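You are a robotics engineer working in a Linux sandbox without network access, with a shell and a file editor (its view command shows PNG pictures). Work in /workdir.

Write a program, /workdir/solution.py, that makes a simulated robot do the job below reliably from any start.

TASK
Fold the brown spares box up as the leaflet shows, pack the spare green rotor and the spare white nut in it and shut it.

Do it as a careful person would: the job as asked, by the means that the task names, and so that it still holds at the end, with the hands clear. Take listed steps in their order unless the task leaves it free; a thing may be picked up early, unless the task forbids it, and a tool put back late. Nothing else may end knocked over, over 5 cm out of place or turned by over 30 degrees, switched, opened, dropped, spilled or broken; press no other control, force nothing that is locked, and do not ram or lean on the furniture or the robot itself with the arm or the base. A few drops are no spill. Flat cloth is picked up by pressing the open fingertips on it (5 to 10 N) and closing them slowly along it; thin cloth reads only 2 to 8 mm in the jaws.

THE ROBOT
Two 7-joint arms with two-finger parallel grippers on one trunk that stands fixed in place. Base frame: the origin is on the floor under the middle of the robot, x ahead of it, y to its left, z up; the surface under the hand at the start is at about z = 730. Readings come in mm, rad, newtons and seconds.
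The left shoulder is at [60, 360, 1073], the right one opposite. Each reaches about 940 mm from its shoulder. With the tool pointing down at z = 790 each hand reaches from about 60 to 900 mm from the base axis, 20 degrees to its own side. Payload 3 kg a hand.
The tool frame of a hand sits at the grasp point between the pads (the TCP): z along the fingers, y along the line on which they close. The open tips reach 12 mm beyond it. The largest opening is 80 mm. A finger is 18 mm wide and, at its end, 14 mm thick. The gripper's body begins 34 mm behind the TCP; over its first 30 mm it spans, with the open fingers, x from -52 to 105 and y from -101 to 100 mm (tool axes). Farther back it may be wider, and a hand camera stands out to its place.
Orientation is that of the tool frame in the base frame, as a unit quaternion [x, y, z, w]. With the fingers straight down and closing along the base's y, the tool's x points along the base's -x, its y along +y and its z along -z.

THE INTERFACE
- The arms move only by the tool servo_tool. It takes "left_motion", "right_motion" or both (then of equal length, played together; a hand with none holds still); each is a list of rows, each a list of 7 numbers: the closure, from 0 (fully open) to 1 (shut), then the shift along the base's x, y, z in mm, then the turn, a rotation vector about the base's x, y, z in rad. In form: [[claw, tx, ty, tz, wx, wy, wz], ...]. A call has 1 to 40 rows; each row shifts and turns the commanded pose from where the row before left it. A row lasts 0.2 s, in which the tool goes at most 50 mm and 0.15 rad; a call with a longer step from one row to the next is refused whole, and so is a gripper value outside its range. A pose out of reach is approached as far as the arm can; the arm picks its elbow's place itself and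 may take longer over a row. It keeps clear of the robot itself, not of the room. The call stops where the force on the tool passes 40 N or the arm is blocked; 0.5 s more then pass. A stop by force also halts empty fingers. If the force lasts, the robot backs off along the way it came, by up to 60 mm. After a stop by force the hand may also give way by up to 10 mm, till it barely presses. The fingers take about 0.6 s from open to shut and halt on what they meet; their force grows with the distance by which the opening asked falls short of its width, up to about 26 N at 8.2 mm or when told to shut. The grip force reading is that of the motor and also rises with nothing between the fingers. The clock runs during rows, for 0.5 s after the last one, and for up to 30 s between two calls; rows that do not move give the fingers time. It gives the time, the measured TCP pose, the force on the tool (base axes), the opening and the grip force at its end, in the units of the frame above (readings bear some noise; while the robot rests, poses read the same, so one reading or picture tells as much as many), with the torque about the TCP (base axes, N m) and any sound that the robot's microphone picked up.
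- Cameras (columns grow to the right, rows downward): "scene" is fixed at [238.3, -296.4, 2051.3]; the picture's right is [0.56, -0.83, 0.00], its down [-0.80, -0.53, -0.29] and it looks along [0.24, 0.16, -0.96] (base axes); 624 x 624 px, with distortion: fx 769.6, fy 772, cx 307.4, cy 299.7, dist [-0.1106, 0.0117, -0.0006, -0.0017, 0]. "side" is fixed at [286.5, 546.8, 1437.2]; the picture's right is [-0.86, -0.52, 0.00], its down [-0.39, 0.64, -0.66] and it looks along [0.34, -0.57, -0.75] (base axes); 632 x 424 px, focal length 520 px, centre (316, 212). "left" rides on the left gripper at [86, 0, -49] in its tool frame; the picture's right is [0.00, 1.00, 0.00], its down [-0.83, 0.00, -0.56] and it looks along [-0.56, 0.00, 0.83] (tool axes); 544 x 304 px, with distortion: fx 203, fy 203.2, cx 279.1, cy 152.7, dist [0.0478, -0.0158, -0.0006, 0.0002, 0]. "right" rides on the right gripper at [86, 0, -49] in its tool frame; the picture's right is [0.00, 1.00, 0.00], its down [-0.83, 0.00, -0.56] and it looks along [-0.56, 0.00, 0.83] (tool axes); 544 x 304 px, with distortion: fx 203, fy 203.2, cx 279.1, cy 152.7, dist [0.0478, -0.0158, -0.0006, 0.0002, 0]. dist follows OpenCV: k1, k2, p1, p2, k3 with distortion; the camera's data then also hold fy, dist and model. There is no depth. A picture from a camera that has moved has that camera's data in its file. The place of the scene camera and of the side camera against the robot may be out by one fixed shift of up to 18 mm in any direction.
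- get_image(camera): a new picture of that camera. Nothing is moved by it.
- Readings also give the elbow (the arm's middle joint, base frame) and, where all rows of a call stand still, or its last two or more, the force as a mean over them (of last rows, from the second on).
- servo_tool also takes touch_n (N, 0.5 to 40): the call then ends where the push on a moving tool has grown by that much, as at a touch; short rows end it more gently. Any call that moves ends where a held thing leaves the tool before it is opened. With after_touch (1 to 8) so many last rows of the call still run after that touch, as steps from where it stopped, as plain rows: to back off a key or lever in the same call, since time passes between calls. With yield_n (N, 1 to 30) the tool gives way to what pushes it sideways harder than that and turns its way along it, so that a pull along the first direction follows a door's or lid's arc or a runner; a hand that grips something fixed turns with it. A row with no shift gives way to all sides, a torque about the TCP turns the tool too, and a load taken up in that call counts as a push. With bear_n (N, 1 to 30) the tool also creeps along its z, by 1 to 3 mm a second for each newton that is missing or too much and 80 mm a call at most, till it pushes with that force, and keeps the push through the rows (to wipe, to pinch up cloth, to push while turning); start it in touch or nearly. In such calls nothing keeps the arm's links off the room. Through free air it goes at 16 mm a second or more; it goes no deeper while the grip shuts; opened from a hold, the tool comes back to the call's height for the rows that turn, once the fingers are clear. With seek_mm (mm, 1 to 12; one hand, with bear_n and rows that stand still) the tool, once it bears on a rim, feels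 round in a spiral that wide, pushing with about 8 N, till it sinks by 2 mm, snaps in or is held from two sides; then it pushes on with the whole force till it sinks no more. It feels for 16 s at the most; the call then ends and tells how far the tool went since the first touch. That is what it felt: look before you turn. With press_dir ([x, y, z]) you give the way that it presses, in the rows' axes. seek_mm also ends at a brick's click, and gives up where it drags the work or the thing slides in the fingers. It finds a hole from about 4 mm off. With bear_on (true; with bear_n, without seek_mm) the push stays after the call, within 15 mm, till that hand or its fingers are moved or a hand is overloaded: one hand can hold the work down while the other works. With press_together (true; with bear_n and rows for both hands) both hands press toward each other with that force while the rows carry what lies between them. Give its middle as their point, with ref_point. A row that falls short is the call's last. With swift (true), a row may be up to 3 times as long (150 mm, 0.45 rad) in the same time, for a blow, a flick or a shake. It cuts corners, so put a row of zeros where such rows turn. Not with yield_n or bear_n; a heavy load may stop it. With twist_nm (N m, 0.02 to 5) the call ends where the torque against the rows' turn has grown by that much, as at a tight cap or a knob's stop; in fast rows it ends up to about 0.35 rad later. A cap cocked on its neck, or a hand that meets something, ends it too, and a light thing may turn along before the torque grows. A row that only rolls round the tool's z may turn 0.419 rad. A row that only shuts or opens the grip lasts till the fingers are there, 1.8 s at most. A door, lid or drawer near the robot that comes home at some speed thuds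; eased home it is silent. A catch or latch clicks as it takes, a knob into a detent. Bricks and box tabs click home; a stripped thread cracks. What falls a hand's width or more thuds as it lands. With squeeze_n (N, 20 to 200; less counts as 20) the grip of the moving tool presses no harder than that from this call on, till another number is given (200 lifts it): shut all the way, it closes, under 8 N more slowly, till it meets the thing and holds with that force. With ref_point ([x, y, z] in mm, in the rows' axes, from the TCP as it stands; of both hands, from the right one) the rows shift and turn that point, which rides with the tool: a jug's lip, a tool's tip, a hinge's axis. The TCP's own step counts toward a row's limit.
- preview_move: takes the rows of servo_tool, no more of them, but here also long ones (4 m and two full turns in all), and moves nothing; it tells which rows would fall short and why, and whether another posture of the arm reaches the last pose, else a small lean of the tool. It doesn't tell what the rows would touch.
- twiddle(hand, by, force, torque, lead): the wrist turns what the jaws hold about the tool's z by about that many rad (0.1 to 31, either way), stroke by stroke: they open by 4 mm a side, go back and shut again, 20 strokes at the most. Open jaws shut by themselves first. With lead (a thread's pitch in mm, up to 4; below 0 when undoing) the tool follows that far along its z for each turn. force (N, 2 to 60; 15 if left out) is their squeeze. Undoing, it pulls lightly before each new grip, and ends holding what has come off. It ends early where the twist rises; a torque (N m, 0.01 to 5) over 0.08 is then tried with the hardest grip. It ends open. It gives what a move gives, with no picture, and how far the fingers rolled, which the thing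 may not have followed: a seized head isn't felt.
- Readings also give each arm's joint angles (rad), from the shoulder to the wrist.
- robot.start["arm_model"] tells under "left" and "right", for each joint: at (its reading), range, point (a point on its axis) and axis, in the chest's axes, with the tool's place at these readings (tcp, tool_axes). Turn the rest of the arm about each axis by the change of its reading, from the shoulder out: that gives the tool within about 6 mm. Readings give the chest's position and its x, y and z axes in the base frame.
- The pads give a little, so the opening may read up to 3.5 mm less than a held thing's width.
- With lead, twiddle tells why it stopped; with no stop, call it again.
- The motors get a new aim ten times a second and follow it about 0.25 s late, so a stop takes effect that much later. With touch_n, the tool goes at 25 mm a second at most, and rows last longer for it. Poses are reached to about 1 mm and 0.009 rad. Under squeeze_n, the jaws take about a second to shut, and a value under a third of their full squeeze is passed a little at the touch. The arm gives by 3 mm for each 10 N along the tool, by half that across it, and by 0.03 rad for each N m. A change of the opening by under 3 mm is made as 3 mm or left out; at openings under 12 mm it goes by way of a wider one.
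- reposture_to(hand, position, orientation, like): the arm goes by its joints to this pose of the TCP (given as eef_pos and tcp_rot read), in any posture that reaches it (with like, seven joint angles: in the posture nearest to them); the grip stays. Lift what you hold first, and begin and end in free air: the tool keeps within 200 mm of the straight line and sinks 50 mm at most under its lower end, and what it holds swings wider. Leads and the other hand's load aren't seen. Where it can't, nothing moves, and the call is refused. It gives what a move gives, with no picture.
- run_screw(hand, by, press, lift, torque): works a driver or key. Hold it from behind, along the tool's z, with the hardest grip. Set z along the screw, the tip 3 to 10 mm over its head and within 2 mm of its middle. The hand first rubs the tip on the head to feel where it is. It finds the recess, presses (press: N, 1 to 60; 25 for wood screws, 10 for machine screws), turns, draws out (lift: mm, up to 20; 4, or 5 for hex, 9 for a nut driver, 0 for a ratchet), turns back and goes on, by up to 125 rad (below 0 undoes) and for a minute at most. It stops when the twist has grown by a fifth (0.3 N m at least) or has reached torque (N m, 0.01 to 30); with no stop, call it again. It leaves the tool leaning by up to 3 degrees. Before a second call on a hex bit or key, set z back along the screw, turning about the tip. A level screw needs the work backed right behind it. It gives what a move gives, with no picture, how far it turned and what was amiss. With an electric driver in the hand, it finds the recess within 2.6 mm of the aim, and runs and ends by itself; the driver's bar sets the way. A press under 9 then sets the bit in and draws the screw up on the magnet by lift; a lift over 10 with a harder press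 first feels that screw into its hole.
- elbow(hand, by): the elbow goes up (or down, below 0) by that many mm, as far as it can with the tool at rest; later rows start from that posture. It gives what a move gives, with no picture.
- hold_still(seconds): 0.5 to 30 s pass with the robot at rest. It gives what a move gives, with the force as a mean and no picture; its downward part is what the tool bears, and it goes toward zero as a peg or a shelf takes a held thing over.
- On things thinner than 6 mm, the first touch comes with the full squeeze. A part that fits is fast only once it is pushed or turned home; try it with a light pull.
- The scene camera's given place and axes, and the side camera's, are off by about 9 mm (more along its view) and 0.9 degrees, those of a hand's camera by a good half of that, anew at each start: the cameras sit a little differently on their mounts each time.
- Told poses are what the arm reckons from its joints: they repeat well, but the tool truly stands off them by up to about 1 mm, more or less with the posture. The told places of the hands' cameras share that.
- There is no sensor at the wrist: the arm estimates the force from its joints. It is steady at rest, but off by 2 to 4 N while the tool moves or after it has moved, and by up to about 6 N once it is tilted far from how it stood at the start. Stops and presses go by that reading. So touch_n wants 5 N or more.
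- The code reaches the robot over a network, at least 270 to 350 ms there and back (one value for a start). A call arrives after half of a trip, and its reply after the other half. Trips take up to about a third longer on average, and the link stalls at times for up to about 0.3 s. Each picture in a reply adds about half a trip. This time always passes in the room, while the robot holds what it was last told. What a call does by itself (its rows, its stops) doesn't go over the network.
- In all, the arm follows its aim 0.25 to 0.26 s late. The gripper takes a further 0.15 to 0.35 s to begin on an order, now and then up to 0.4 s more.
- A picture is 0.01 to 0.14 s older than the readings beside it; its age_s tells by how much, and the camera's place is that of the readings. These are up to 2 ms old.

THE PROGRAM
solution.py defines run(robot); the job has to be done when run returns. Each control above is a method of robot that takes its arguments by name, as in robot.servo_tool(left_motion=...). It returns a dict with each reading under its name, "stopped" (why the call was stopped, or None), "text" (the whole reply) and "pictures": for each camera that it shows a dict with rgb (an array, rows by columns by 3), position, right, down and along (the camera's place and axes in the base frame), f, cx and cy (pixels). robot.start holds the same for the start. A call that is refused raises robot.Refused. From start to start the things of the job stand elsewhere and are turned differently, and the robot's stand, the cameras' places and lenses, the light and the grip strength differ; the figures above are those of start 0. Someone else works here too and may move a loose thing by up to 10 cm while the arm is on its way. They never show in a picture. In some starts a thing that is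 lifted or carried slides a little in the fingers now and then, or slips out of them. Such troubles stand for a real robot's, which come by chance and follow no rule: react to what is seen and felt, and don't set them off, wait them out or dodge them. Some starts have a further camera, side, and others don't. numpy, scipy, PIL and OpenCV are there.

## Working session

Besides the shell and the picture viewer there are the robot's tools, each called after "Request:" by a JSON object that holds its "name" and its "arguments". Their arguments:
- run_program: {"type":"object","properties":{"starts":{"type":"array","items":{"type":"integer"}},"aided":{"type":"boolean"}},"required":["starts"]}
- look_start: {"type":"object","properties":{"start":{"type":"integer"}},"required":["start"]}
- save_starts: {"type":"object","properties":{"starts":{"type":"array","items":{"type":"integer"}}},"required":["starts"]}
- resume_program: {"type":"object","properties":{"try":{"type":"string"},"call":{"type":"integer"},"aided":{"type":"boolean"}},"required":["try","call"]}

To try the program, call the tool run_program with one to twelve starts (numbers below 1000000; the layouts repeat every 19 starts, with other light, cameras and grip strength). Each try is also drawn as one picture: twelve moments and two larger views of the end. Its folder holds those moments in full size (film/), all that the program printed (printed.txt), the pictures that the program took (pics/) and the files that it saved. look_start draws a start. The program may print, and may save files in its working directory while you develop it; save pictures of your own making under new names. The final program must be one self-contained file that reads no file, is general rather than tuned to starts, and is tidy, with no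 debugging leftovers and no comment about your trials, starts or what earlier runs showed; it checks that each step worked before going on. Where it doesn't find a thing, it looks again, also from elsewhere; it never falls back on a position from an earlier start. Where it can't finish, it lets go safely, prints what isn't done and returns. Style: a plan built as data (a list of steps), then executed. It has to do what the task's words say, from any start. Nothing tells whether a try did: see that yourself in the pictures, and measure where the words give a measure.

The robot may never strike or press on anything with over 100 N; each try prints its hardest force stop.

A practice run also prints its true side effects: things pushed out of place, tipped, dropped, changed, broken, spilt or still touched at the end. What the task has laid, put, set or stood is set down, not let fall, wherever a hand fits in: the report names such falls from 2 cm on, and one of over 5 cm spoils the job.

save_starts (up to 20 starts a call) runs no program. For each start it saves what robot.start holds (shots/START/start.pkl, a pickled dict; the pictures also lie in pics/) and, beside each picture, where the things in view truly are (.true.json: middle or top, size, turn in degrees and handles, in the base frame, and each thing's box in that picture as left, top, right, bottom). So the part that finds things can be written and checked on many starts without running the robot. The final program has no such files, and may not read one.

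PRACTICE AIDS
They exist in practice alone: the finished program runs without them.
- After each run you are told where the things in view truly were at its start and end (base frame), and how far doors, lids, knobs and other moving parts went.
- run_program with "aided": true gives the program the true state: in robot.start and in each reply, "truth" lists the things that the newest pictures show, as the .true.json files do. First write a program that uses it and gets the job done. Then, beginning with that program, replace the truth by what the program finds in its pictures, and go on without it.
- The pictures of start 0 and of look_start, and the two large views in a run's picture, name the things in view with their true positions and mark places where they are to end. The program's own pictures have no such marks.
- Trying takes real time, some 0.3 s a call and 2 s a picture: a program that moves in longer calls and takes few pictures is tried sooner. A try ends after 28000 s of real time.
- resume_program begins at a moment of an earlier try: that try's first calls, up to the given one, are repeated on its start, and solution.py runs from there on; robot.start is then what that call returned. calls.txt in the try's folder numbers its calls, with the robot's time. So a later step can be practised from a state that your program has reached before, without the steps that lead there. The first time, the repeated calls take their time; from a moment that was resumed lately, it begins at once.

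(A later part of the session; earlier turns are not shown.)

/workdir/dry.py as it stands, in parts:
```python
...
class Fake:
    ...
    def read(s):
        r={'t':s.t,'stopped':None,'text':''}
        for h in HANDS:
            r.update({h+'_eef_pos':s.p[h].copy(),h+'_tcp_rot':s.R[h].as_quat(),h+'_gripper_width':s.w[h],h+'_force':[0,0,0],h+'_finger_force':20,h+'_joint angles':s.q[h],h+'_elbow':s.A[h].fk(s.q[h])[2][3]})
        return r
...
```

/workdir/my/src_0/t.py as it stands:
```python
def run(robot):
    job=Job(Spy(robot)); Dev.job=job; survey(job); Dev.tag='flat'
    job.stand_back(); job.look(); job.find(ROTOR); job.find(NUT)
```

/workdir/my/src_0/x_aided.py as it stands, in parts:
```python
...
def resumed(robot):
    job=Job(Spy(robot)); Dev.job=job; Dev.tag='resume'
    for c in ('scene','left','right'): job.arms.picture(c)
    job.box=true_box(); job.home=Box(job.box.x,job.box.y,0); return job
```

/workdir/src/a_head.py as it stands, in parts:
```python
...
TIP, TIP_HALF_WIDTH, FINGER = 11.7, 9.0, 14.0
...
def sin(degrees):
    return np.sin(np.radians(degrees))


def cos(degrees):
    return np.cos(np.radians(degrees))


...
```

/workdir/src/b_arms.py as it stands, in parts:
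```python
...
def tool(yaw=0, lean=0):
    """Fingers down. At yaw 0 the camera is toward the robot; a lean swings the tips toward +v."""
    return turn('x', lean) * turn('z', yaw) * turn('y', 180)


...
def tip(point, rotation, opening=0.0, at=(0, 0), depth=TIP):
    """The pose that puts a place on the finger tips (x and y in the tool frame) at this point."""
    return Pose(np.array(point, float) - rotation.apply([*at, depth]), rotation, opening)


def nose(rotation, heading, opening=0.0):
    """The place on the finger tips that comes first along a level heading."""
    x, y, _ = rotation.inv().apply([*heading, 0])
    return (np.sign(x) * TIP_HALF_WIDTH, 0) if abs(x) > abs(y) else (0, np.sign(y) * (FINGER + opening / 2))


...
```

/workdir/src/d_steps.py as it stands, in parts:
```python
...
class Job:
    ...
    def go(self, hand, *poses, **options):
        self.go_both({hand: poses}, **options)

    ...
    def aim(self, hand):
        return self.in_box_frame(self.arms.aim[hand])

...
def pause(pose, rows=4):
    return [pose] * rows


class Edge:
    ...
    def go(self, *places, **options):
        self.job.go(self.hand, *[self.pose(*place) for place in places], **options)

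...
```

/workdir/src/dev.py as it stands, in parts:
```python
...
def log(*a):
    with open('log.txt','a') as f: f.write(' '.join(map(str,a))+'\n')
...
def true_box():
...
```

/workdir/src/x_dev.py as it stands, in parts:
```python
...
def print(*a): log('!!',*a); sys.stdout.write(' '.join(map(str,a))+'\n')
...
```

```bash
cd /workdir && cat src/e_plan.py src/dev.py src/x_dev.py src/t.py; cat B; ls my runs | tail -60
```

```text
# ----------------------------------------------------------------------------------------------- the plan

Step = namedtuple('Step', 'name action room folds spares', defaults=(None, {}, ()))
Fold = namedtuple('Fold', 'least usual most')

BLANK = (-125, 150, -191, 346)
SIDE_ROOM = room(428, BLANK, (150, 243, -150, 10))
FRONT_ROOM = room(440, BLANK, (150, 190, -235, -70), (-12, 12, -230, -191), (38, 62, -272, -191))
BACK_ROOM = room(490, (-125, 135, -95, 380), (135, 190, 30, 235), (135, 245, 216, 375))

RAISED, TURNED_IN, SQUARE, TUCKABLE = Fold(55, 72, 110), Fold(40, 57, 120), Fold(78, 90, 105), Fold(52, 72, 125)
HIDDEN = Fold(45, 90, 125)

PLAN = [
    Step('stand the near side up', partial(fold_side, s=NEAR), None, {'near side': RAISED}),
    Step('stand the far side up', partial(fold_side, s=FAR), SIDE_ROOM, {'far side': RAISED}),
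    Step('turn the front ears in', turn_front_ears, FRONT_ROOM, {'near front ear': TURNED_IN, 'far front ear': TURNED_IN}),
    Step('roll the front wall over the ears', roll_front_wall, FRONT_ROOM,
         {'front wall': SQUARE, 'wall top': HIDDEN, 'inner wall': HIDDEN, 'near side': SQUARE, 'far side': SQUARE,
          'near front ear': HIDDEN, 'far front ear': HIDDEN}),
    Step('turn the back ears in', turn_back_ears, BACK_ROOM, {'near back ear': SQUARE, 'far back ear': SQUARE}),
    Step('bend the far wing up', partial(fold_wing, s=FAR), BACK_ROOM, {'far wing': SQUARE}),
    Step('bend the near wing up', partial(fold_wing, s=NEAR), BACK_ROOM, {'near wing': SQUARE}),
    Step('bend the flap up', fold_flap, BACK_ROOM, {'flap': TUCKABLE}),
    Step('pack the rotor', partial(pack, spare=ROTOR), spares=[ROTOR]),
    Step('pack the nut', partial(pack, spare=NUT), spares=[NUT]),
    Step('raise the back wall', raise_back_wall, BACK_ROOM,
         {'back wall': Fold(12, 26, 125), 'lid': Fold(-15, 0, 125), 'flap': Fold(40, 72, 125)}),
    Step('shut the lid', shut_lid, None, {'back wall': Fold(80, 89, 100), 'lid': Fold(82, 92, 105)}),
]
TRIES = 5


def make_room(job, steps):
    """Slide the box if it lies askew or the first of these steps would be cramped; the later ones have a say."""
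    def cost(home):
        first, *later = (max(job.eyes.crowding(needed, home), -12) for needed in rooms)
        return first + sum(6 if lack > -3 else 0.1 * lack for lack in later) + 0.01 * np.hypot(home.x - 510, home.y - 20)
    rooms = list({id(step.room): step.room for step in steps if step.room}.values())
    home = min((Box(x, y, 0, job.box.angles) for x in range(420, 615, 5) for y in range(-35, 125, 5)), key=cost)
    bearable = max(0, job.eyes.crowding(rooms[0], home) + 6)
    for _ in range(3):
        if abs(job.box.yaw) < 6 and job.eyes.crowding(rooms[0], job.box) <= bearable:
            return
        slide(job, home)
        job.look({})


def done(job, step):
    return (all(fold.least <= job.box.angles[name] <= fold.most for name, fold in step.folds.items())
            and all(map(job.packed, step.spares)))


def carry_out(job, steps):
    """Do the first of these steps, and again if the pictures don't show it done."""
    step = steps[0]
    for _ in range(TRIES):
        try:
            if step.room:
                make_room(job, steps)
            step.action(job)
        except Trouble as trouble:
            print(f'While trying to {step.name}: {trouble}')
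        job.look({name: fold.usual for name, fold in step.folds.items()})
        if done(job, step):
            return
    raise Trouble(f'could not {step.name}')


def run(robot):
    job, steps = Job(robot), list(PLAN)
    try:
        job.survey()
        while steps:
            carry_out(job, steps)
            steps.pop(0)
        print('The box is folded, packed and shut.')
    except (Trouble, robot.Refused) as trouble:
        if job.box:
            with suppress(Trouble, robot.Refused):
                job.lift_off(CRUISE)
        print(f'Stopped: {trouble}. Not done: {"; ".join(step.name for step in steps)}.')
# ---- development harness (never part of the final program)
import sys, pickle, traceback
sys.path.insert(0,'/workdir')
import kin, card
SH={'near side':'LS','far side':'RS','near front ear':'LF','far front ear':'RF','near back ear':'LB','far back ear':'RB','front wall':'FW','wall top':'WT','inner wall':'IW','back wall':'BW','lid':'LID','near wing':'LW','far wing':'RW','flap':'FL'}
TN={n:'brown spares box '+n.replace('near','left').replace('far','right').replace(' wing',' lid wing').replace('flap','lid flap') for n in SH}
def I(v): return ','.join(str(int(round(x))) for x in v)
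def log(*a):
    with open('log.txt','a') as f: f.write(' '.join(map(str,a))+'\n')
class Dev:
    truth={}; F={}; told={}; job=None; n=0; pics=[]
    arms={h:kin.Arm(pickle.load(open('/workdir/shots/0/start.pkl','rb')),h) for h in HANDS}
def note(r):
    for t in r.get('truth') or []: Dev.truth[t['name']]=t
def true_box():
    b=Dev.truth.get('brown spares box')
    if not b: return None
    yaw=[b['yaw']]
    for n,o in (('near side',90),('far side',-90),('front wall',180),('back wall',0)):
        if TN[n] in Dev.truth:
            a=Dev.truth[TN[n]]['axis']; y=(np.degrees(np.arctan2(a[1],a[0]))-o+180)%360-180
            if abs(y-b['yaw'])<0.9: yaw.append(y)
    return Box(*b['centre'][:2],float(np.mean(yaw)),{n:Dev.truth[TN[n]]['now'] for n in SH if TN[n] in Dev.truth})
class Spy:
    def __init__(s,robot):
        s.r=robot; s.start={**{k:v for k,v in pickle.load(open('/workdir/shots/0/start.pkl','rb')).items() if k in('arm_model','chest position')},**robot.start}; s.Refused=getattr(robot,'Refused',Exception); note(robot.start)
    def get_image(s,camera):
        r=s.r.get_image(camera=camera); note(r); return r
    def elbow(s,**k):
        r=s.r.elbow(**k); note(r); log('  elbow',k,I(r[k['hand']+'_elbow'])); return r
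    def hold_still(s,**k):
        r=s.r.hold_still(**k); note(r); return r
    def reposture_to(s,**k):
        r=s.r.reposture_to(**k); note(r); log('  reposture'); return r
    def servo_tool(s,**k):
        r=s.r.servo_tool(**k); note(r); job=Dev.job
        box=job.box or Box(0,0,0); o=''
        where=[f for f in traceback.extract_stack()[:-1] if f.name not in('go','go_both','play','recover','<listcomp>')][-1]
        for h in HANDS:
            if h+'_motion' not in k:
                F=turn('z',-box.yaw).apply(r[h+'_force'])
                if np.linalg.norm(F-Dev.F.get(h,0))>4: o+=f' ({h[0]} F {I(F)})'; Dev.F[h]=F
                continue
            Dev.F[h]=turn('z',-box.yaw).apply(r[h+'_force'])
            aim=job.arms.aim[h].position+np.sum(np.array(k[h+'_motion'])[:,1:4],0); p=np.array(r[h+'_eef_pos']); Z=turn('z',-box.yaw); w=r[h+'_gripper_width']
            o+=f" {h[0].upper()} {I(box.from_base(p))} e {I(Z.apply(p-aim))} F {I(Z.apply(r[h+'_force']))}"+(f" w{w:.1f}" if 0.3<w<79 else '')
        extra=[l.replace(' (the readings are from after the stop); the commanded pose is now the measured one','').replace('out of reach, approached as far as the arm can','OOR')[:110] for l in r['text'].split('\n') if not l.startswith(('t:','left_','right_','chest ','left joints allow','stops so far','hardest press','right joints allow'))]
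        t=true_box(); a=''
        if t:
            for n,v in t.angles.items():
                if abs(v-Dev.told.get(n,0))>=1.5: Dev.told[n]=v; a+=f' {SH[n]}={v:.0f}'
            d=box.from_base(t.origin)[:2]; b=Dev.truth['brown spares box']; st=f" box={I(d)} y{t.yaw-box.yaw:.0f}"+(f" t{b['tilt']}" if b['tilt'] else '')
            if job.box and (np.abs(d).max()>1.6 or abs(t.yaw-box.yaw)>0.9 or b['tilt']): a+=st
            for h in HANDS:
                c=card.clearance({SH[n]:v for n,v in t.angles.items()},t.from_base(r[h+'_eef_pos']),(turn('z',-t.yaw)*Rotation.from_quat(r[h+'_tcp_rot'])).as_matrix(),r[h+'_gripper_width'],0)
                a+=''.join(f" {h[0].upper()}:{n}{v:.0f}" for n,v in c.items() if not n.startswith(('tip','fing')))
        g,n=kin.arm_gap(Dev.arms,{h:r[h+'_joint angles'] for h in HANDS})
        if g<28: a+=f' GAP {n}{g:.0f}'
        for h in HANDS:
            if r[h+'_elbow'][1]<-425: a+=f" ELBOW{r[h+'_elbow'][1]:.0f}"
        log(f"[{r['t']:.0f}] {where.name}",o,*extra,'|'+a)
        with open('data.pkl','ab') as f: pickle.dump(({k:v for k,v in r.items() if k not in('pictures','text')},{h+'':job.arms.aim[h].position for h in HANDS},where.name),f)
        return r
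def keep(pics,tag,box=None,**more):
    Dev.n+=1; t=true_box()
    pickle.dump(dict(**more,pics=pics,tag=tag,truth=dict(Dev.truth),true=t and (t.x,t.y,t.yaw,t.angles),guess=box and (box.x,box.y,box.yaw,box.angles)),open(f'look{Dev.n:02d}.pkl','wb'))

# ---- dev hooks
_run=run; _init=Job.__init__; _cal=Eyes.calibrate; _fit=fit_box; _carry=carry_out; _spot=spot; _slide=slide
def _i(s,robot): _init(s,robot); Dev.job=s
Job.__init__=_i
def errs(b,names=()):
    t=true_box()
    if b is None: return 'NONE'
    o=f'at {b.x:.0f},{b.y:.0f} y{b.yaw:.1f}'
    if t: o+=f' err {b.x-t.x:.1f},{b.y-t.y:.1f},{b.yaw-t.yaw:.1f}'
    return o+''.join(f' {SH[n]}={b.angles[n]:.0f}'+(f'({t.angles[n]:.0f})' if t else '') for n in names)
def _c(s,rounds,guess):
    b=_cal(s,rounds,guess); keep([p[h] for p in rounds for h in HANDS],'survey'); log('>> survey',errs(b))
    pickle.dump((s.mounts,s.colours,s.depths),open('eyes.pkl','wb')); return b
Eyes.calibrate=_c
def fit_box(views,box,expected):
    b=_fit(views,box,expected); keep([v.picture for v in views],Dev.tag,box,expected=expected,fit=(b.x,b.y,b.yaw,b.angles))
    log('>>',errs(b,expected),f'q{fit_quality(views,b):.2f} clicks {Dev.job.arms.clicks}'); return b
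def spot(view,likeness,middle,reach):
    p=_spot(view,likeness,middle,reach); n='rotor' if likeness is rotor_likeness else 'nut'
    t=Dev.truth.get({'rotor':'spare green rotor','nut':'spare white nut'}[n]); keep([view.picture],'spot '+n,Dev.job.box,middle=middle,reach=reach,found=p)
    log('>> spot',n,None if p is None else I(p[:2]),I(t['centre']) if t else ''); return p
def slide(job,home):
    log(f'== slide to {home.x},{home.y}',[round(float(job.eyes.crowding(r,home))) for r in (SIDE_ROOM,FRONT_ROOM,BACK_ROOM)]); _slide(job,home)
def carry_out(job,steps):
    Dev.tag=steps[0].name; log('==',Dev.tag); _carry(job,steps)
def print(*a): log('!!',*a); sys.stdout.write(' '.join(map(str,a))+'\n')
def resumed(robot,tr):
    import glob
    job=Job(Spy(robot)); Dev.tag='resume'
    job.eyes.mounts,job.eyes.colours,job.eyes.depths=pickle.load(open(glob.glob(f'/workdir/runs/{tr}*/eyes.pkl')[0],'rb'))
    pickle.dump((job.eyes.mounts,job.eyes.colours,job.eyes.depths),open('eyes.pkl','wb'))
    for c in ('scene','left','right'): job.arms.picture(c)
    job.box=true_box(); return job
def play(job,first,last=None):
    steps=PLAN[first:]
    try:
        for k in range(len(PLAN[first:last])): carry_out(job,steps[k:])
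    except Trouble as t: print('END',t)
def run(robot): _run(Spy(robot))
def run(robot):
    job=resumed(robot,'082_start9')
    def pose(wall, lid, lean, opening=0.0, back=0.0):
        return tip((-55, *lid_chain(wall, lid, 168.6)), tool(0, lean), opening, depth=26 + back)
    job.pin('right', (-96.5, 5, 49.5), own('right', 25), 0, at=(TIP_HALF_WIDTH, FINGER / 2), force=22)
    start = (0,0,0)
    job.reach('left', pose(*start, 56), 170)
    job.go('left', *pause(pose(*start)), squeeze_n=20)
    way = [start, (10, 18, 10), (30, 20, 25), (50, 20, 35), (72, 20, 42)]
    for p in between(way, 2):
        job.go('left', pose(*p), step=12, squeeze_n=20); job.arms.picture('scene'); job.arms.picture('side') if 'side' in robot.start['pictures'] else 0
        t=true_box(); log(p,{SH[n]:round(t.angles[n]) for n in ('back wall','lid','flap','near back ear','far back ear')},Dev.truth['brown spares box']['tilt'])
#!/bin/bash
cd /workdir && python3 build.py a_head b_arms c_vision d_steps e_plan dev x_dev "$@" && python3 -c "import solution"
039_start0
040_start0
041_start0
042_start1
042_start12
042_start3
043_start0
044_start0
045_start0
046_start0
047_start0
048_start0
049_start0
050_start0
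051_start0
052_start0
053_start0
054_start0
055_start0
056_start0
057_start0
058_start0
059_start0
060_start0
061_start0
062_start0
063_start0
064_start0
065_start0
066_start0
067_start0
068_start0
069_start0
070_start0
071_start0
072_start0
073_start0
074_start3
075_start0
076_start0
077_start0
078_start19
078_start20
078_start21
078_start22
078_start23
078_start24
078_start25
078_start26
078_start27
078_start28
079_start0
079_start5
080_start5
081_start5
082_start6
082_start9
083_start9
084_start10
084_start18
```

```bash
cd /workdir && ls my | head -80 | tr '\n' ' '; cat my/looks.py my/S my/D my/C; ls runs/084_start10 | tr '\n' ' '
```

```text
C D L S a.png b.png cal.pkl cal.py chain.py chroma.py close_v1.py close_v2.py ds.py gap.py lay.py leaf0.png leaf1.png leaf2.png leaf3.png leaf4.png leaf5.png leaf6.png leaf7.png leaf8.png leafs.png looks.py o4.py ortho.py ortho2.py ortho3.py post.py reach.py sc0.png sc1.png scenes0.png scenes1.png scenes2.png src_0 stiff.py tab.py v.png v1.py v2.py v3.py v4.py v5.py v6.py import sys; sys.path.insert(0,'/workdir')
import glob,pickle,numpy as np,cv2
from PIL import Image
def looks(pat,tag=None):
    for f in sorted(glob.glob(f'/workdir/runs/{pat}/look*.pkl')):
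        d=pickle.load(open(f,'rb'))
        if tag is None or d['tag']==tag: d['file']=f[14:]; yield d
def sheet(ims,cols,name,scale=1):
    h=max(i.shape[0] for i in ims); w=max(i.shape[1] for i in ims); rows=-(-len(ims)//cols); S=np.zeros((rows*h,cols*w,3),'u1')
    for k,i in enumerate(ims):
        if i.ndim==2: i=np.dstack([i]*3)
        S[k//cols*h:k//cols*h+i.shape[0],k%cols*w:k%cols*w+i.shape[1]]=i
    if scale!=1: S=cv2.resize(S,None,fx=scale,fy=scale,interpolation=cv2.INTER_AREA if scale<1 else cv2.INTER_CUBIC)
    Image.fromarray(S).save(f'/workdir/my/{name}.png')
#!/usr/bin/env python3
# summary of the newest n runs (or those matching a pattern); only steps with something to note unless -a
import sys,glob,os,re
a=[x for x in sys.argv[1:] if x!='-a'] or ['1']
ds=sorted(glob.glob('/workdir/runs/*'),key=lambda d:(d.split('/')[-1][:3],os.path.getmtime(d)))
ds=ds[-int(a[0]):] if len(a[0])<3 else [d for d in ds if d.split('/')[-1].startswith(a[0])]
for d in ds:
    print(d.split('/')[-1]); out=[['survey']]
    for l in open(d+'/log.txt'):
        l=l.strip()
        if l.startswith('== slide'): out[-1].append(l[3:])
        elif l.startswith('=='): out.append([l[3:].replace(' the ',' ')[:18]])
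        elif l.startswith('>> spot'):
            if 'None' in l: out[-1].append(l[3:])
        elif l.startswith('>>'): out[-1].append(l[3:].replace('clicks ','c').replace('at ','@'))
        elif l.startswith('!!'): out[-1].append(re.sub(r'While trying to [^:]*:','',l)[:70])
        elif l.startswith('['):
            t,w=l.split()[:2]
            m=re.search(r'stopped in row \d+ \((\w+) hand\): (?:the force on the tool passed its limit at (\d+)|(?!the force on the tool changed)(.{30}))',l)
            if m: out[-1].append(f'{t}{w}:STOP {m[1][0]}{m[2] or m[3]}')
            for k in ('OOR','thud','leant'):
                if k in l: out[-1].append(f'{t}{w}:{k}')
    for o in out:
        if '-a' in sys.argv or len(o)>2 or o is out[-1]: print('  ',' | '.join(o)[:int(os.environ.get('C',400))])
#!/usr/bin/env python3
# my/D t0 t1 [try]: both hands' readings
import sys,glob,pickle,numpy as np
sys.path.insert(0,'/workdir'); import kin
d=sorted(glob.glob('/workdir/runs/'+(sys.argv[3] if len(sys.argv)>3 else '')+'*'))[-1]
f=open(d+'/data.pkl','rb'); I=lambda v:','.join(f'{x:.0f}' for x in v)
st=pickle.load(open('/workdir/shots/0/start.pkl','rb')); A={h:kin.Arm(st,h) for h in ('left','right')}
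while True:
    try: r,aim,w=pickle.load(f)
    except EOFError: break
    if float(sys.argv[1])<=r['t']<=float(sys.argv[2]):
        g=kin.arm_gap(A,{h:r[h+'_joint angles'] for h in A})
        print(f"{r['t']:.1f}",w,*[f"| {np.round(r[h+'_eef_pos'],1).tolist()} F {I(r[h+'_force'])} q {I(np.degrees(r[h+'_joint angles']))}" for h in A],f'{g[0]:.0f}',g[1],r['stopped'] or '')
#!/bin/bash
# call number of the last call that ended at or before time $1 in try $2
d=$(ls -d /workdir/runs/${2:-*}* | tail -1); awk -v t=$1 '$2<=t+0.6{l=$0} END{print l}' $d/calls.txt
calls.txt data.pkl eyes.pkl film film.png log.txt look01.pkl look02.pkl look03.pkl look04.pkl look05.pkl look06.pkl look07.pkl look08.pkl look09.pkl look10.pkl look11.pkl look12.pkl pics printed.txt solution.py 
```

```bash
cd /workdir && C=170 my/S 084_start10 | head -70
```

```text
084_start10
   stand near side up | [40]pry:STOP r40 | @409,-63 y-19.9 err -1.7,0.9,0.0 LS=0(1) q0.99 c0 | [87]pry:STOP r40 | @413,-66 y-21.0 err -1.3,1.1,-0.3 LS=0(3) q0.99 c0 | @415,-
   stand far side up | slide to 460,5 [-13, -20, 30] | @459,5 y-0.3 err -2.1,1.2,-0.3 q0.96 c0 | @457,4 y-0.9 err -2.5,1.0,-0.3 RS=69(74) q0.85 c0
   turn back ears in | slide to 490,20 [15, -40, 4] | @490,23 y0.1 err 1.1,-0.3,0.1 q0.73 c0 | @490,18 y0.1 err 1.7,-3.4,0.6 LB=80(89) RB=85(90) q0.70 c0
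   bend near wing up | [544]sweep:OOR | !!  a pose is out of reach | [545]lift_off:OOR | [546]lift_off:OOR | [549]lift_off:OOR | [554]hover:OOR | [554]lift_off:OOR | [556]li
```

```bash
cd /workdir && awk '/== roll/,/== turn the back/' runs/084_start10/log.txt | cut -c1-200; echo; awk '/== roll/,/== turn the back/' runs/084_start18/log.txt | cut -c1-200 | tail -16
```

```text
== roll the front wall over the ears
  reposture
[327] reach  L -17,120,23 e 0,0,0 F 1,1,0 | box=2,-1 y0
[329] pin  L -18,121,15 e 1,-1,9 F -1,5,27 | box=2,-1 y0
  reposture
[335] reach  R 0,-186,21 e 0,0,0 F -2,0,1 | box=2,-1 y0
[336] engage  R -1,-186,15 e -1,0,2 F -3,-3,8 | box=2,-1 y0
[338] engage  R 0,-214,14 e 0,0,1 F 0,0,0 | box=2,-1 y0
[339] engage  R 0,-214,12 e 0,0,1 F -1,1,-1 | box=2,-1 y0
[341] engage  R -1,-204,12 e -1,-2,0 F -1,-4,0 | box=2,-1 y0
[343] roll_front_wall  R -1,-187,66 e -1,-2,0 F -2,-3,-1 | FW=21 WT=12 IW=11 box=2,-1 y0
[345] roll_front_wall  R -1,-214,20 e -1,0,0 F -1,1,-1 | FW=3 WT=-1 IW=-1 box=2,-1 y0
[348] roll_front_wall  R 50,-236,16 e 0,0,1 F 0,-1,-1 w44.4 | box=2,-1 y0
[351] roll_front_wall  R 50,-226,32 e 0,-4,0 F 1,-8,0 w43.2 | FW=10 WT=3 IW=2 box=2,-1 y0
[353] roll_front_wall  R 50,-185,83 e 0,-1,0 F 0,-4,1 w43.7 | FW=24 WT=38 IW=15 LS=79 box=2,-1 y0
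[356] roll_front_wall  R 49,-125,100 e -1,0,1 F -1,-2,2 w44.2 | FW=59 WT=53 IW=11 RS=64 RF=74 LS=76 LF=80 box=2,-1 y0
[357] roll_front_wall  R 49,-96,95 e -1,0,1 F -3,-2,3 w44.2 | FW=79 RF=96 LF=87 box=2,-1 y0
[360] roll_front_wall  R 49,-79,68 e -1,3,5 F -5,3,8 w45.1 | FW=86 WT=71 IW=18 RS=81 RF=121 LS=84 LF=102 box=2,-1 y0
[361] roll_front_wall  R 50,-75,60 e 0,2,5 F -4,1,9 w44.6 | FW=88 WT=80 RS=91 RF=126 LS=88 box=2,-1 y0
[362] roll_front_wall  R 49,-77,64 e -1,0,2 F -2,0,3 w44.4 | FW=87 IW=14 RS=87 RF=111 LF=90 box=2,-1 y0
[364] roll_front_wall  R 50,-79,65 e 0,2,3 F 1,2,4 w44.9 | FW=81 WT=83 RF=97 LF=89 box=2,-1 y0
[366] roll_front_wall  R 50,-79,64 e 0,2,2 F 2,3,3 w44.9 | FW=78 WT=86 IW=15 RF=89 box=2,-1 y0
[368] roll_front_wall  R 49,-78,64 e -1,3,2 F 0,3,4 w44.9 | box=2,-1 y0
[370] roll_front_wall  R 49,-69,63 e -1,0,1 F 0,-1,1 w44.4 | FW=86 WT=83 IW=12 RF=94 LF=91 box=2,-1 y0
[372] roll_front_wall  R 49,-68,63 e -1,0,1 F 1,-1,2 w60.0 | FW=88 WT=81 box=2,-1 y0
[374] roll_front_wall  R 49,-71,49 e -1,1,2 F 1,2,3 w57.4 | FW=86 WT=93 IW=18 RS=90 RF=90 LS=90 LF=89 box=2,-1 y0
[376] roll_front_wall  R 49,-71,36 e -1,0,2 F 0,-1,5 w42.0 | FW=89 WT=98 IW=31 box=2,-1 y0
[380] roll_front_wall  R 49,-84,19 e -1,-3,0 F -1,-5,0 w14.2 | WT=70 IW=103 RS=88 box=2,-1 y0
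[381] roll_front_wall  R 50,-86,20 e 0,-1,0 F -2,-4,-2 w9.1 | IW=109 box=2,-1 y0
[384] roll_front_wall  R 50,-86,82 e 0,-1,1 F 0,0,0 w24.2 | LS=88 box=2,-1 y0
[386] roll_front_wall  R 50,-83,69 e 0,1,0 F 0,1,-1 | box=2,-1 y0
[389] roll_front_wall  R 50,-83,64 e 0,1,12 F -8,-5,30 | box=2,-1 y0
[391] lift_off  L -19,201,125 e 0,-1,0 F -2,1,-1 R 50,-85,125 e 0,-1,0 F 0,1,-1 | box=2,-1 y0
  reposture
  reposture
[401] stand_back  L 53,300,192 e 0,0,0 F -2,0,1 R 54,-140,191 e 0,0,0 F 0,0,-1 | box=2,-1 y0
>> at 459,4 y-0.5 err 0.3,1.1,0.2 FW=84(90) WT=119(70) IW=68(108) LS=85(88) RS=89(88) LF=85(90) RF=85(90) q0.91 clicks 0
== turn the back ears in

[235] roll_front_wall  R 50,-79,64 e 0,2,2 F 1,6,3 w45.1 | FW=80 RF=89
[237] roll_front_wall  R 49,-69,63 e -1,0,1 F 0,0,3 w44.2 | FW=88 WT=83 IW=11 RF=96 LF=96
[239] roll_front_wall  R 50,-68,63 e 0,0,1 F -1,1,2 w59.8 | FW=90 WT=82
[241] roll_front_wall  R 50,-70,50 e 0,1,2 F -1,2,2 w57.0 | FW=87 WT=95 IW=15 RS=90 RF=90 LS=90 LF=90
[242] roll_front_wall  R 50,-70,36 e 0,1,2 F -1,2,5 w42.3 | WT=97 IW=33
[246] roll_front_wall  R 50,-80,21 e 0,1,2 F 0,4,2 w20.8 | FW=89 WT=84 IW=80
[249] roll_front_wall  (l F 1,3,25) R 50,-86,22 e 0,-1,2 F -3,1,6 w9.3 | WT=72 IW=108
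[252] roll_front_wall  R 50,-85,83 e 0,0,1 F -1,3,-1 w24.3 | WT=76 IW=103
[254] roll_front_wall  R 50,-84,70 e 0,0,1 F -2,0,0 |
[257] roll_front_wall  R 50,-82,63 e 0,2,11 F -9,-1,25 heard: click, click | FW=90 WT=89 IW=90
[259] lift_off  L -20,202,125 e 0,0,0 F 2,2,1 R 50,-84,125 e 0,0,0 F 0,1,1 |
  reposture
  reposture
[267] stand_back  L 2,300,192 e 0,0,0 F 0,1,2 R 2,-140,191 e 0,0,0 F 1,2,1 |
>> at 508,17 y-0.9 err 0.4,-0.4,0.3 FW=85(89) WT=108(89) IW=79(90) LS=91(89) RS=88(89) LF=85(90) RF=85(90) q0.97 clicks 2
== turn the back ears in
```

View /workdir/my/leafs.png

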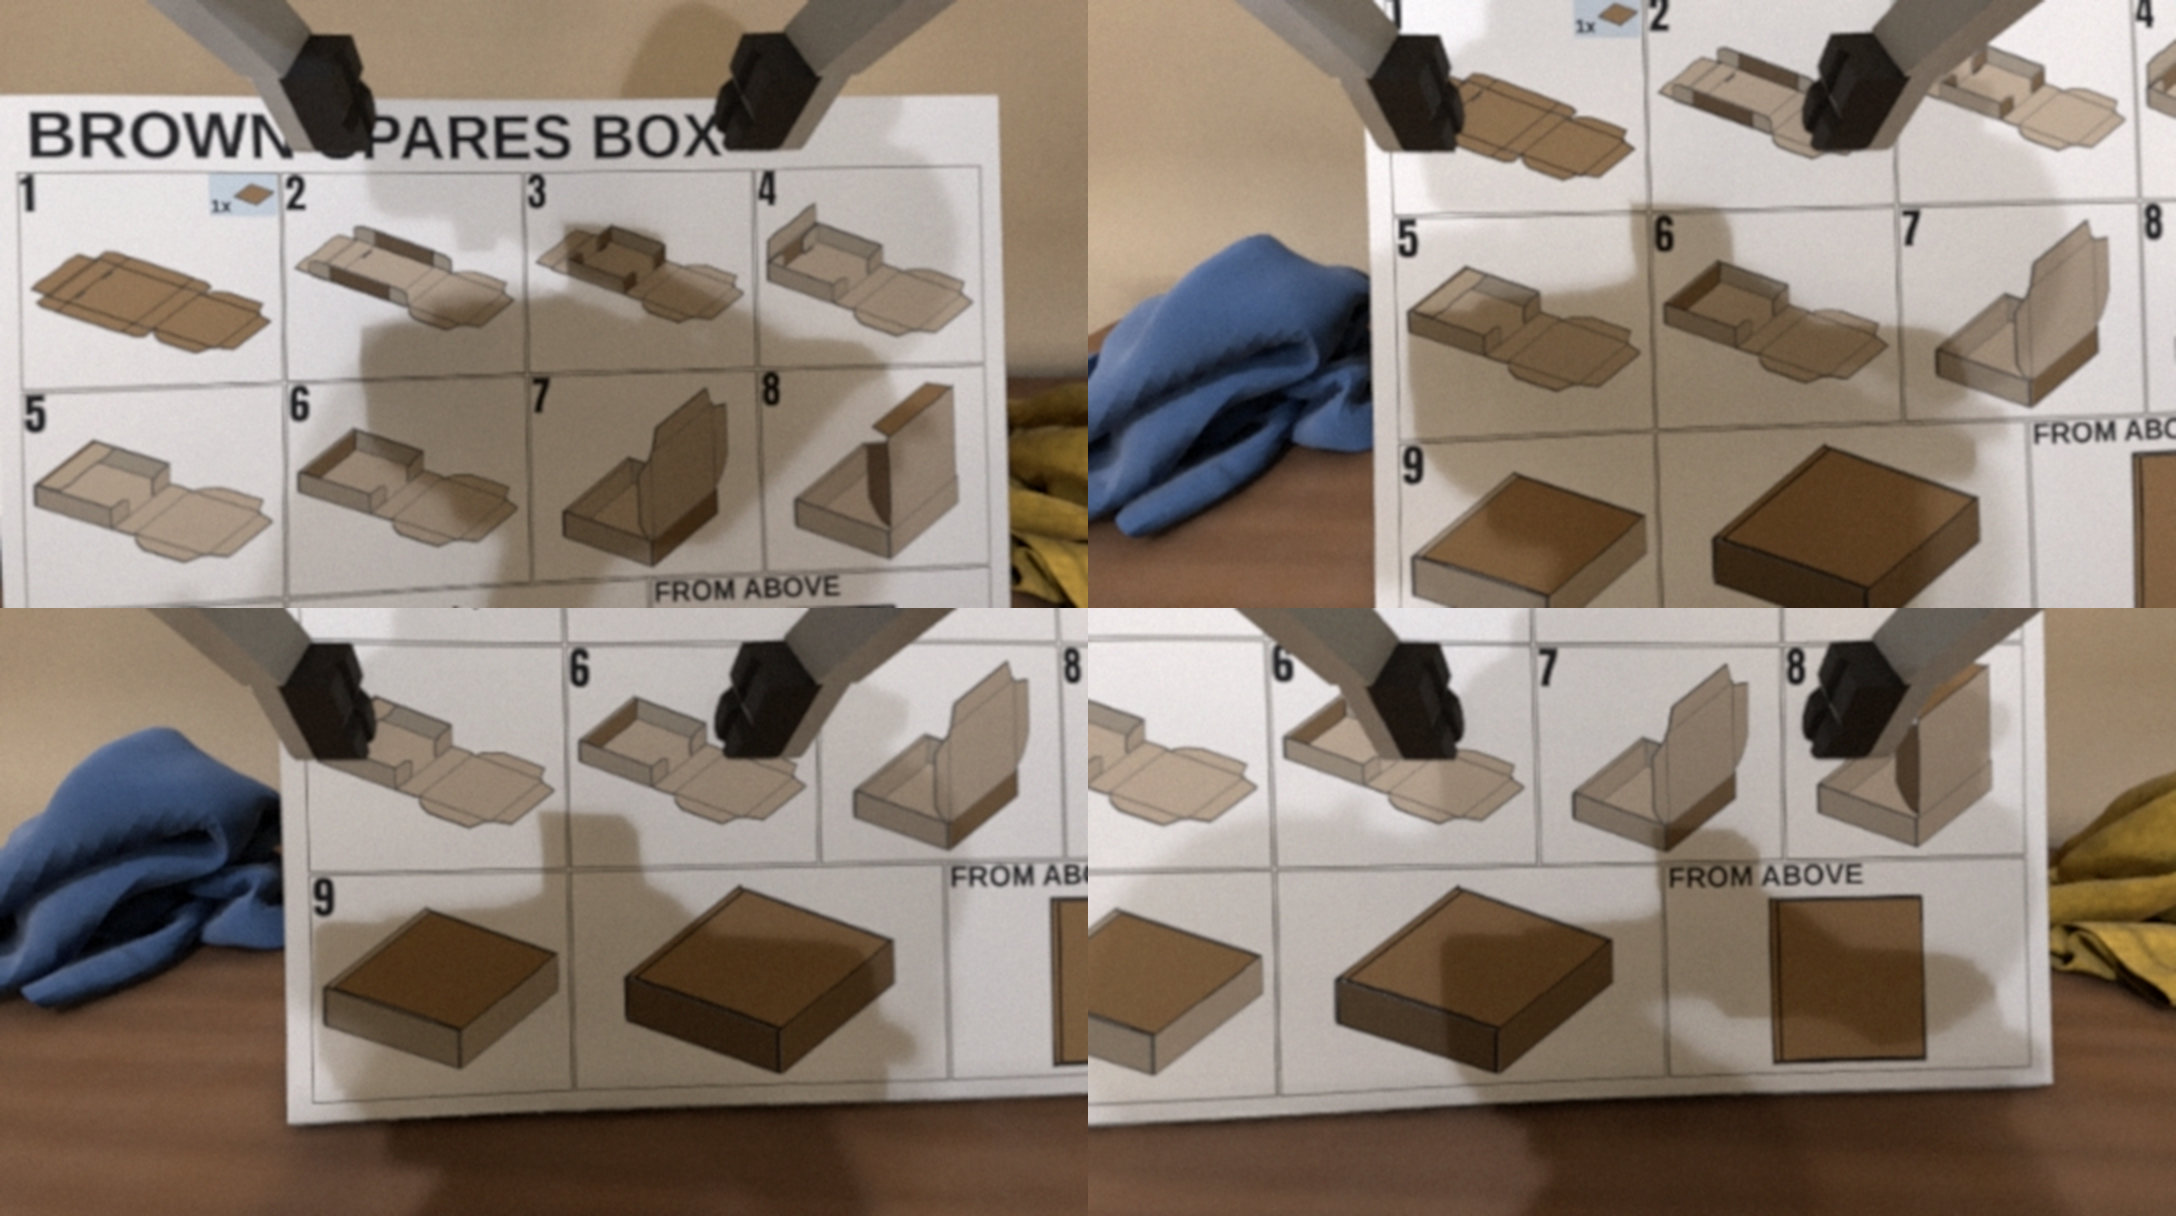

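```bash
cd /workdir && for t in 376 380 381 384 386 389; do my/C $t 084_start10 | cut -c1-60; done; python3 - <<'E'
import pickle,numpy as np
for run,(a,b) in (('084_start10',(374,392)),('084_start18',(240,260))):
    f=open(f'/workdir/runs/{run}/data.pkl','rb'); 
    while True:
        try: r,aim,w=pickle.load(f)
        except EOFError: break
        if a<=r['t']<=b:
            T={t['name'].replace('brown spares box ',''):t for t in r.get('truth') or []}
            A=[T[n]['now'] if n in T else None for n in ('front wall','wall top','inner wall')]
            s=''
            if None not in A:
                p=np.array([-89,1.5]);h=0
                for fo,l in zip(A,(48,7,47)): h+=fo; p=p+l*np.array([-np.cos(np.radians(h)),np.sin(np.radians(h))])
                s=p.round(1)
            print(run,round(r['t']),A,s)
    if run.endswith('18'): print([ (k,{x:y for x,y in v.items() if x not in('name','box')}) for k,v in T.items() if 'inner' in k or 'tab' in k])
E
```

```text
172 375.5 s servo_tool
173 379.5 s servo_tool
174 381.3 s servo_tool
175 383.8 s servo_tool
176 386.0 s servo_tool
177 388.7 s servo_tool
084_start10 376 [89.3, 97.7, 30.9] [-45.6  19.8]
084_start10 380 [90.5, 69.8, 102.9] [-76.4   5.2]
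084_start10 381 [90.0, 70.8, 109.4] [-82.6   4.8]
084_start10 384 [89.7, 69.7, 108.5] [-81.   5.]
084_start10 386 [89.7, 69.7, 108.4] [-80.9   5. ]
084_start10 389 [89.9, 69.8, 108.2] [-80.8   5. ]
084_start10 391 [89.7, 70.0, 108.0] [-80.8   5. ]
084_start18 241 [87.4, 95.3, 14.8] [-39.4  35. ]
084_start18 242 [88.0, 97.3, 32.8] [-46.7  19.8]
084_start18 246 [88.9, 84.4, 79.8] [-69.3   5.3]
084_start18 249 [90.0, 72.1, 108.1] [-82.5   4.7]
084_start18 252 [89.6, 76.0, 102.9] [-81.3   4.3]
084_start18 254 [89.6, 76.6, 102.3] [-81.3   4.2]
084_start18 257 [90.5, 88.9, 90.2] [-81.3   2.6]
084_start18 259 [89.4, 89.4, 89.8] [-81.4   2.7]
[('inner wall', {'centre': [506.0, -65.0, 756.0], 'handles': [[506.0, -65.0, 740.0]], 'moves': 'turns', 'axis': [-1.0, 0.02, 0.0], 'pivot': [506.0, -66.0, 780.0], 'now': 89.8, 'shut_open': [90.0, 0.0]})]
```

```bash
cd /workdir && grep -h "roll_front_wall  .*R [0-9]*,-8[0-9],6[0-9] e" runs/0[6-8]*/log.txt | grep -E "F -?[0-9]+,-?[0-9]+,(1[5-9]|[23][0-9])" | cut -c1-130 | tail -20; sed -n 1,60p card.py | cut -c1-170
```

```text
[243] roll_front_wall  R 51,-82,63 e 1,2,12 F -7,-6,23 heard: click, click | WT=86 IW=93 box=2,1 y1
[494] roll_front_wall  (l F 1,2,25) R 49,-82,63 e -1,2,11 F -6,-4,26 heard: click, click | WT=87 IW=92 box=3,2 y1
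[411] roll_front_wall  R 49,-82,63 e -1,2,12 F -4,-2,26 heard: click, click | WT=89 IW=90
[288] roll_front_wall  R 50,-82,62 e 0,2,11 F -6,-4,26 heard: click, click | WT=89 IW=90
[389] roll_front_wall  R 50,-83,64 e 0,1,12 F -8,-5,30 | box=2,-1 y0
[257] roll_front_wall  R 50,-82,63 e 0,2,11 F -9,-1,25 heard: click, click | FW=90 WT=89 IW=90
import numpy as np
from kin import rodr
ZH=1.5
def mir(P): return [(-u,v) for u,v in P]
_side=[(96.5,-86),(145,-86),(145,86),(96.5,86)]
_fe=[(99.5,-86),(99.5,-146.5),(132,-146.5),(143,-127),(143,-86)]
_be=[(99.5,86),(143,86),(143,141.5),(99.5,141.5)]
_wing=[(92,143),(108,151),(124,168),(133,188),(133,283),(92,298)]
# name: parent, hinge point, outward direction, outline
PANELS={'base':(None,(0,0),(1,0),[(-96.5,-89),(96.5,-89),(96.5,89),(-96.5,89)]),
 'RS':('base',(96.5,0),(1,0),_side),'LS':('base',(-96.5,0),(-1,0),mir(_side)),
 'RF':('RS',(120,-86),(0,-1),_fe),'LF':('LS',(-120,-86),(0,-1),mir(_fe)),
 'RB':('RS',(120,86),(0,1),_be),'LB':('LS',(-120,86),(0,1),mir(_be)),
 'FW':('base',(0,-89),(0,-1),[(-97.5,-89),(-97.5,-137),(97.5,-137),(97.5,-89)]),
 'WT':('FW',(0,-137),(0,-1),[(-96,-137),(-96,-144),(96,-144),(96,-137)]),
 'IW':('WT',(0,-144),(0,-1),[(-94,-144),(-94,-191),(94,-191),(94,-144)]),
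 'BW':('base',(0,89),(0,1),[(-97,89),(97,89),(97,137),(-97,137)]),
 'LID':('BW',(0,137),(0,1),[(-92,137),(92,137),(92,305.6),(-92,305.6)]),
 'RW':('LID',(92,220),(1,0),_wing),'LW':('LID',(-92,220),(-1,0),mir(_wing)),
 'FL':('LID',(0,305.6),(0,1),[(-88,305.6),(88,305.6),(76,346),(-76,346)])}
def frames(ang):
    T={}
    for n,(par,H,o,_) in PANELS.items():
        if par is None: T[n]=(np.eye(3),np.zeros(3)); continue
        R0,t0=T[par]; H=np.array([*H,ZH]); R=rodr(np.array([o[1],-o[0],0.]),np.radians(ang.get(n,0)))
        T[n]=(R0@R,t0+R0@(H-R@H))
    return T
def _fill(P,d=5):
    import cv2
    P=np.array(P,float); out=[]
    for a,b in zip(P,np.roll(P,-1,0)): out+=list(np.linspace(a,b,int(np.linalg.norm(b-a)/2.5)+2))
    lo,hi=P.min(0),P.max(0)
    out+=[(u,v) for u in np.arange(lo[0],hi[0],d) for v in np.arange(lo[1],hi[1],d) if cv2.pointPolygonTest(P.astype('f4'),(u,v),False)>0]
    return np.c_[np.array(out),np.full(len(out),ZH)]
PTS={n:_fill(p[3]) for n,p in PANELS.items()}
def cloud(ang):
    T=frames(ang); return {n:PTS[n]@T[n][0].T+T[n][1] for n in PANELS}
def clearance(ang,p,R,w,lim=3):
    from kin import hand_boxes,sdf
    B=hand_boxes(w); names=['tip','tip','fing','fing','body','body','cube','cam','wrist']; out={}
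    for n,P in cloud(ang).items():
        Q=(P-p)@R; Q=Q[np.abs(Q).max(1)<170]
        if not len(Q): continue
        for b,k in zip(B,names):
            if k=='tip' and n=='base': continue
            d=sdf(Q,[b]).min()-1.5
            if d<lim: out[k+'-'+n]=min(d,out.get(k+'-'+n,9))
    return out
```

```bash
cd /workdir && grep -n "def hand_boxes" -A14 kin.py | cut -c1-190; cat > src/t.py <<'E'
def chain():
    t=true_box().angles; A=[t[n] for n in ('front wall','wall top','inner wall')]
    p=np.array([-89,1.5]);h=0
    for fo,l in zip(A,(48,7,47)): h+=fo; p=p+l*np.array([-cos(h),sin(h)])
    log('     chain',A,p.round(2))
def run(robot):
    job=resumed(robot,'084_start10'); hand,u,rotation='right',50,tool(180)
    job.arms.aim['right']=job.arms.aim['right']._replace(opening=0)
    chain()
    job.go(hand, tip((u,-85.5,4),rotation),step=2); chain()
    job.go(hand, *pause(tip((u,-85.5,4),rotation,24),5)); chain()
    job.go(hand, tip((u, -85, 70), rotation, 24)); chain()
    job.go(hand, *pause(tip((u, -84, 70), rotation)), tip((u, -84, 57), rotation))
    job.go(hand, tip((u, -84, 40), rotation), step=2); chain()
E
./B t
```

```text
37:def hand_boxes(w=0.):
38-    """(lo,hi) boxes in the tool frame"""
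39-    g=w/2
40-    B=[((-9,g,-8),(9,g+14,11.7)),((-9,-g-14,-8),(9,-g,11.7)),
41-       ((-10.5,g,-34),(10.5,g+26,-8)),((-10.5,-g-26,-34),(10.5,-g,-8)),
42-       ((-22,-101,-50),(22,100,-34)),((-32,-103,-112),(32,101,-50)),
43-       ((-52,-22,-93),(-29,22,-49)),((30,-22,-70),(105,22,-38)),
44-       ((-40,-40,-160),(40,40,-100))]
45-    return [(np.array(a,float),np.array(b,float)) for a,b in B]
46-def box_pts(lo,hi,d=12):
47-    ax=[np.linspace(lo[i],hi[i],max(2,int((hi[i]-lo[i])/d)+2)) for i in range(3)]
48-    P=np.stack(np.meshgrid(*ax,indexing='ij'),-1).reshape(-1,3)
49-    return P[((np.abs(P-lo)<1e-6)|(np.abs(P-hi)<1e-6)).sum(1)>=1]
50-_c={}
51-def hand_pts(w):
```

Request:
{"name": "resume_program", "arguments": {"try": "084_start10", "call": 174, "aided": true}}

```text
start 10: the program ran to its end; ended at 394 s after 8 calls; force stops 2, the hardest at 40 N; side effects: spares box is still touched; spares box roll is still touched; spares box lid is still touched; picture: runs/085_start10/film.png
truly, at the start (base frame, mm): brown spares box middle [409.0, -62.0, 731.0], turned -19.0 degrees; spare green rotor middle [390.0, -334.0, 746.0], turned 105.0 degrees; brown spares box inside top [410.0, -60.0, 733.0], turned -19.0 degrees; spare white nut middle [481.0, -363.0, 743.0], turned 75.0 degrees; brown spares box right side middle [524.0, -101.0, 731.0], turned to 0.0 degrees (shut 90.0, open 0.0); brown spares box right back ear middle [560.0, 6.0, 731.0], turned to 0.0 degrees (shut 90.0, open 0.0); brown spares box back wall middle [446.0, 45.0, 731.0], turned to -0.0 degrees (shut 90.0, open 0.0); brown spares box front wall middle [373.0, -169.0, 731.0], turned to -0.0 degrees (shut 90.0, open 0.0); brown spares box right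 front ear middle [486.0, -210.0, 731.0], turned to -0.0 degrees (shut 90.0, open 0.0); grey tray middle [421.0, -348.0, 735.0], turned 75.0 degrees; brown spares box right lid wing middle [587.0, 115.0, 731.0], turned to 0.0 degrees (shut 90.0, open 0.0); brown spares box lid middle [481.0, 147.0, 731.0], turned to 0.0 degrees (shut 90.0, open 0.0); brown spares box left side middle [295.0, -23.0, 731.0], turned to 0.0 degrees (shut 90.0, open 0.0); brown spares box left back ear middle [332.0, 84.0, 731.0], turned to 0.0 degrees (shut 90.0, open 0.0); brown spares box wall top middle [364.0, -195.0, 731.0], turned to -0.0 degrees (shut 90.0, open 0.0); brown spares box inner wall middle [355.0, -221.0, 731.0], turned to 0.0 degrees (shut 90.0, open 0.0)
truly, at the end (base frame, mm): brown spares box middle [459.0, 3.0, 731.0], turned -1.0 degrees; spare green rotor middle [390.0, -334.0, 746.0], turned 105.0 degrees; brown spares box inside top [459.0, 5.0, 733.0], turned -1.0 degrees; spare white nut middle [481.0, -363.0, 743.0], turned 75.0 degrees; brown spares box back wall middle [460.0, 116.0, 731.0], turned to -0.0 degrees (shut 90.0, open 0.0); brown spares box right front ear middle [526.0, -83.0, 756.0], turned to 89.7 degrees (shut 90.0, open 0.0); brown spares box wall top middle [458.0, -83.0, 781.0], turned to 69.8 degrees (shut 90.0, open 0.0); brown spares box inner wall middle [458.0, -79.0, 758.0], turned to 108.2 degrees (shut 90.0, open 0.0); brown spares box front wall middle [458.0, -86.0, 756.0], turned to 89.9 degrees (shut 90.0, open 0.0); brown spares box left back ear middle [354.0, 115.0, 755.0], turned to -20.4 degrees (shut 90.0, open 0.0); brown spares box lid middle [461.0, 224.0, 731.0], turned to 0.0 degrees (shut 90.0, open 0.0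); brown spares box right side middle [556.0, 2.0, 756.0], turned to 88.3 degrees (shut 90.0, open 0.0); brown spares box right back ear middle [560.0, 115.0, 755.0], turned to -5.5 degrees (shut 90.0, open 0.0); brown spares box left front ear middle [390.0, -82.0, 756.0], turned to 89.7 degrees (shut 90.0, open 0.0); brown spares box left lid wing middle [351.0, 228.0, 732.0], turned to 0.1 degrees (shut 90.0, open 0.0); brown spares box left side middle [362.0, 4.0, 756.0], turned to 88.3 degrees (shut 90.0, open 0.0)
truly, parts that move: brown spares box right side turns from 90 (shut) to 0 (open) degrees: 0 at the start, 0 to 141.8 on the way, 88.3 at the end; brown spares box right back ear turns from 90 (shut) to 0 (open) degrees: 0 at the start, -12.8 to 0.1 on the way, -5.5 at the end; brown spares box back wall turns from 90 (shut) to 0 (open) degrees: -0 at the start, -0 to -0 on the way, -0 at the end; brown spares box front wall turns from 90 (shut) to 0 (open) degrees: -0 at the start, -0 to 90.5 on the way, 89.9 at the end; brown spares box right front ear turns from 90 (shut) to 0 (open) degrees: -0 at the start, -12.8 to 125.7 on the way, 89.7 at the end; brown spares box right lid wing turns from 90 (shut) to 0 (open) degrees: 0 at the start, 0 to 0 on the way, 0 at the end; brown spares box lid turns from 90 (shut) to 0 (open) degrees: 0 at the start, 0 to 0 on the way, 0 at the end; brown spares box left side turns from 90 (shut) to 0 (open) degrees: 0 at the start, 0 to 148.1 on the way, 88.3 at the end
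```

```bash
cd /workdir && my/L | cut -c1-170
```

```text
/workdir/runs/085_start10
     chain [90.0, 70.8, 109.3] [-82.47   4.8 ]
[384] run  (l F 1,4,25) R 47,-86,20 e -3,0,4 F -11,-7,11 w9.1 | FW=90 WT=71 IW=109 RS=88 RF=90 RB=-6 LS=88 LF=90 LB=-20
     chain [90.0, 71.0, 109.2] [-82.55   4.78]
[387] run  R 48,-85,19 e -2,0,3 F -1,0,-2 w24.2 | R:body-WT-0 R:body-IW-0
     chain [89.8, 69.7, 108.5] [-80.97   4.98]
[388] run  R 49,-84,82 e -1,1,0 F 1,1,0 w24.2 |
     chain [89.8, 69.7, 108.5] [-80.97   4.98]
[391] run  R 49,-82,70 e -1,2,1 F -1,0,0 |
[393] run  R 50,-83,64 e 0,1,13 F -7,-6,32 |
     chain [89.9, 69.8, 108.2] [-80.8    4.96]
```

```bash
cd /workdir && python3 - <<'E'
s=open('src/t.py').read()
s=s[:s.index("    job.go(hand, tip((u,-85.5,4)")]+'''    job.go(hand, *pause(tip((u,-85.5,8),rotation,24),5)); chain()
    ahead = nose(rotation, (0, 1))[1] / FINGER
    for v in (-79,-81,-82.5,-84,-85.5):
        job.go(hand, tip((u, v, 8), rotation, 24, (0, ahead * 12)),step=2); chain()
    job.go(hand, tip((u,-85.5,8),rotation,24)); chain()
    for w in (11,8,5):
        job.go(hand, *pause(tip((u,-85.5,8),rotation,w),4)); chain()
        job.go(hand, *pause(tip((u,-85.5,8),rotation,20),4)); chain()
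'''
open('src/t.py','w').write(s)
E
./B t
```

```text
(no output)
```

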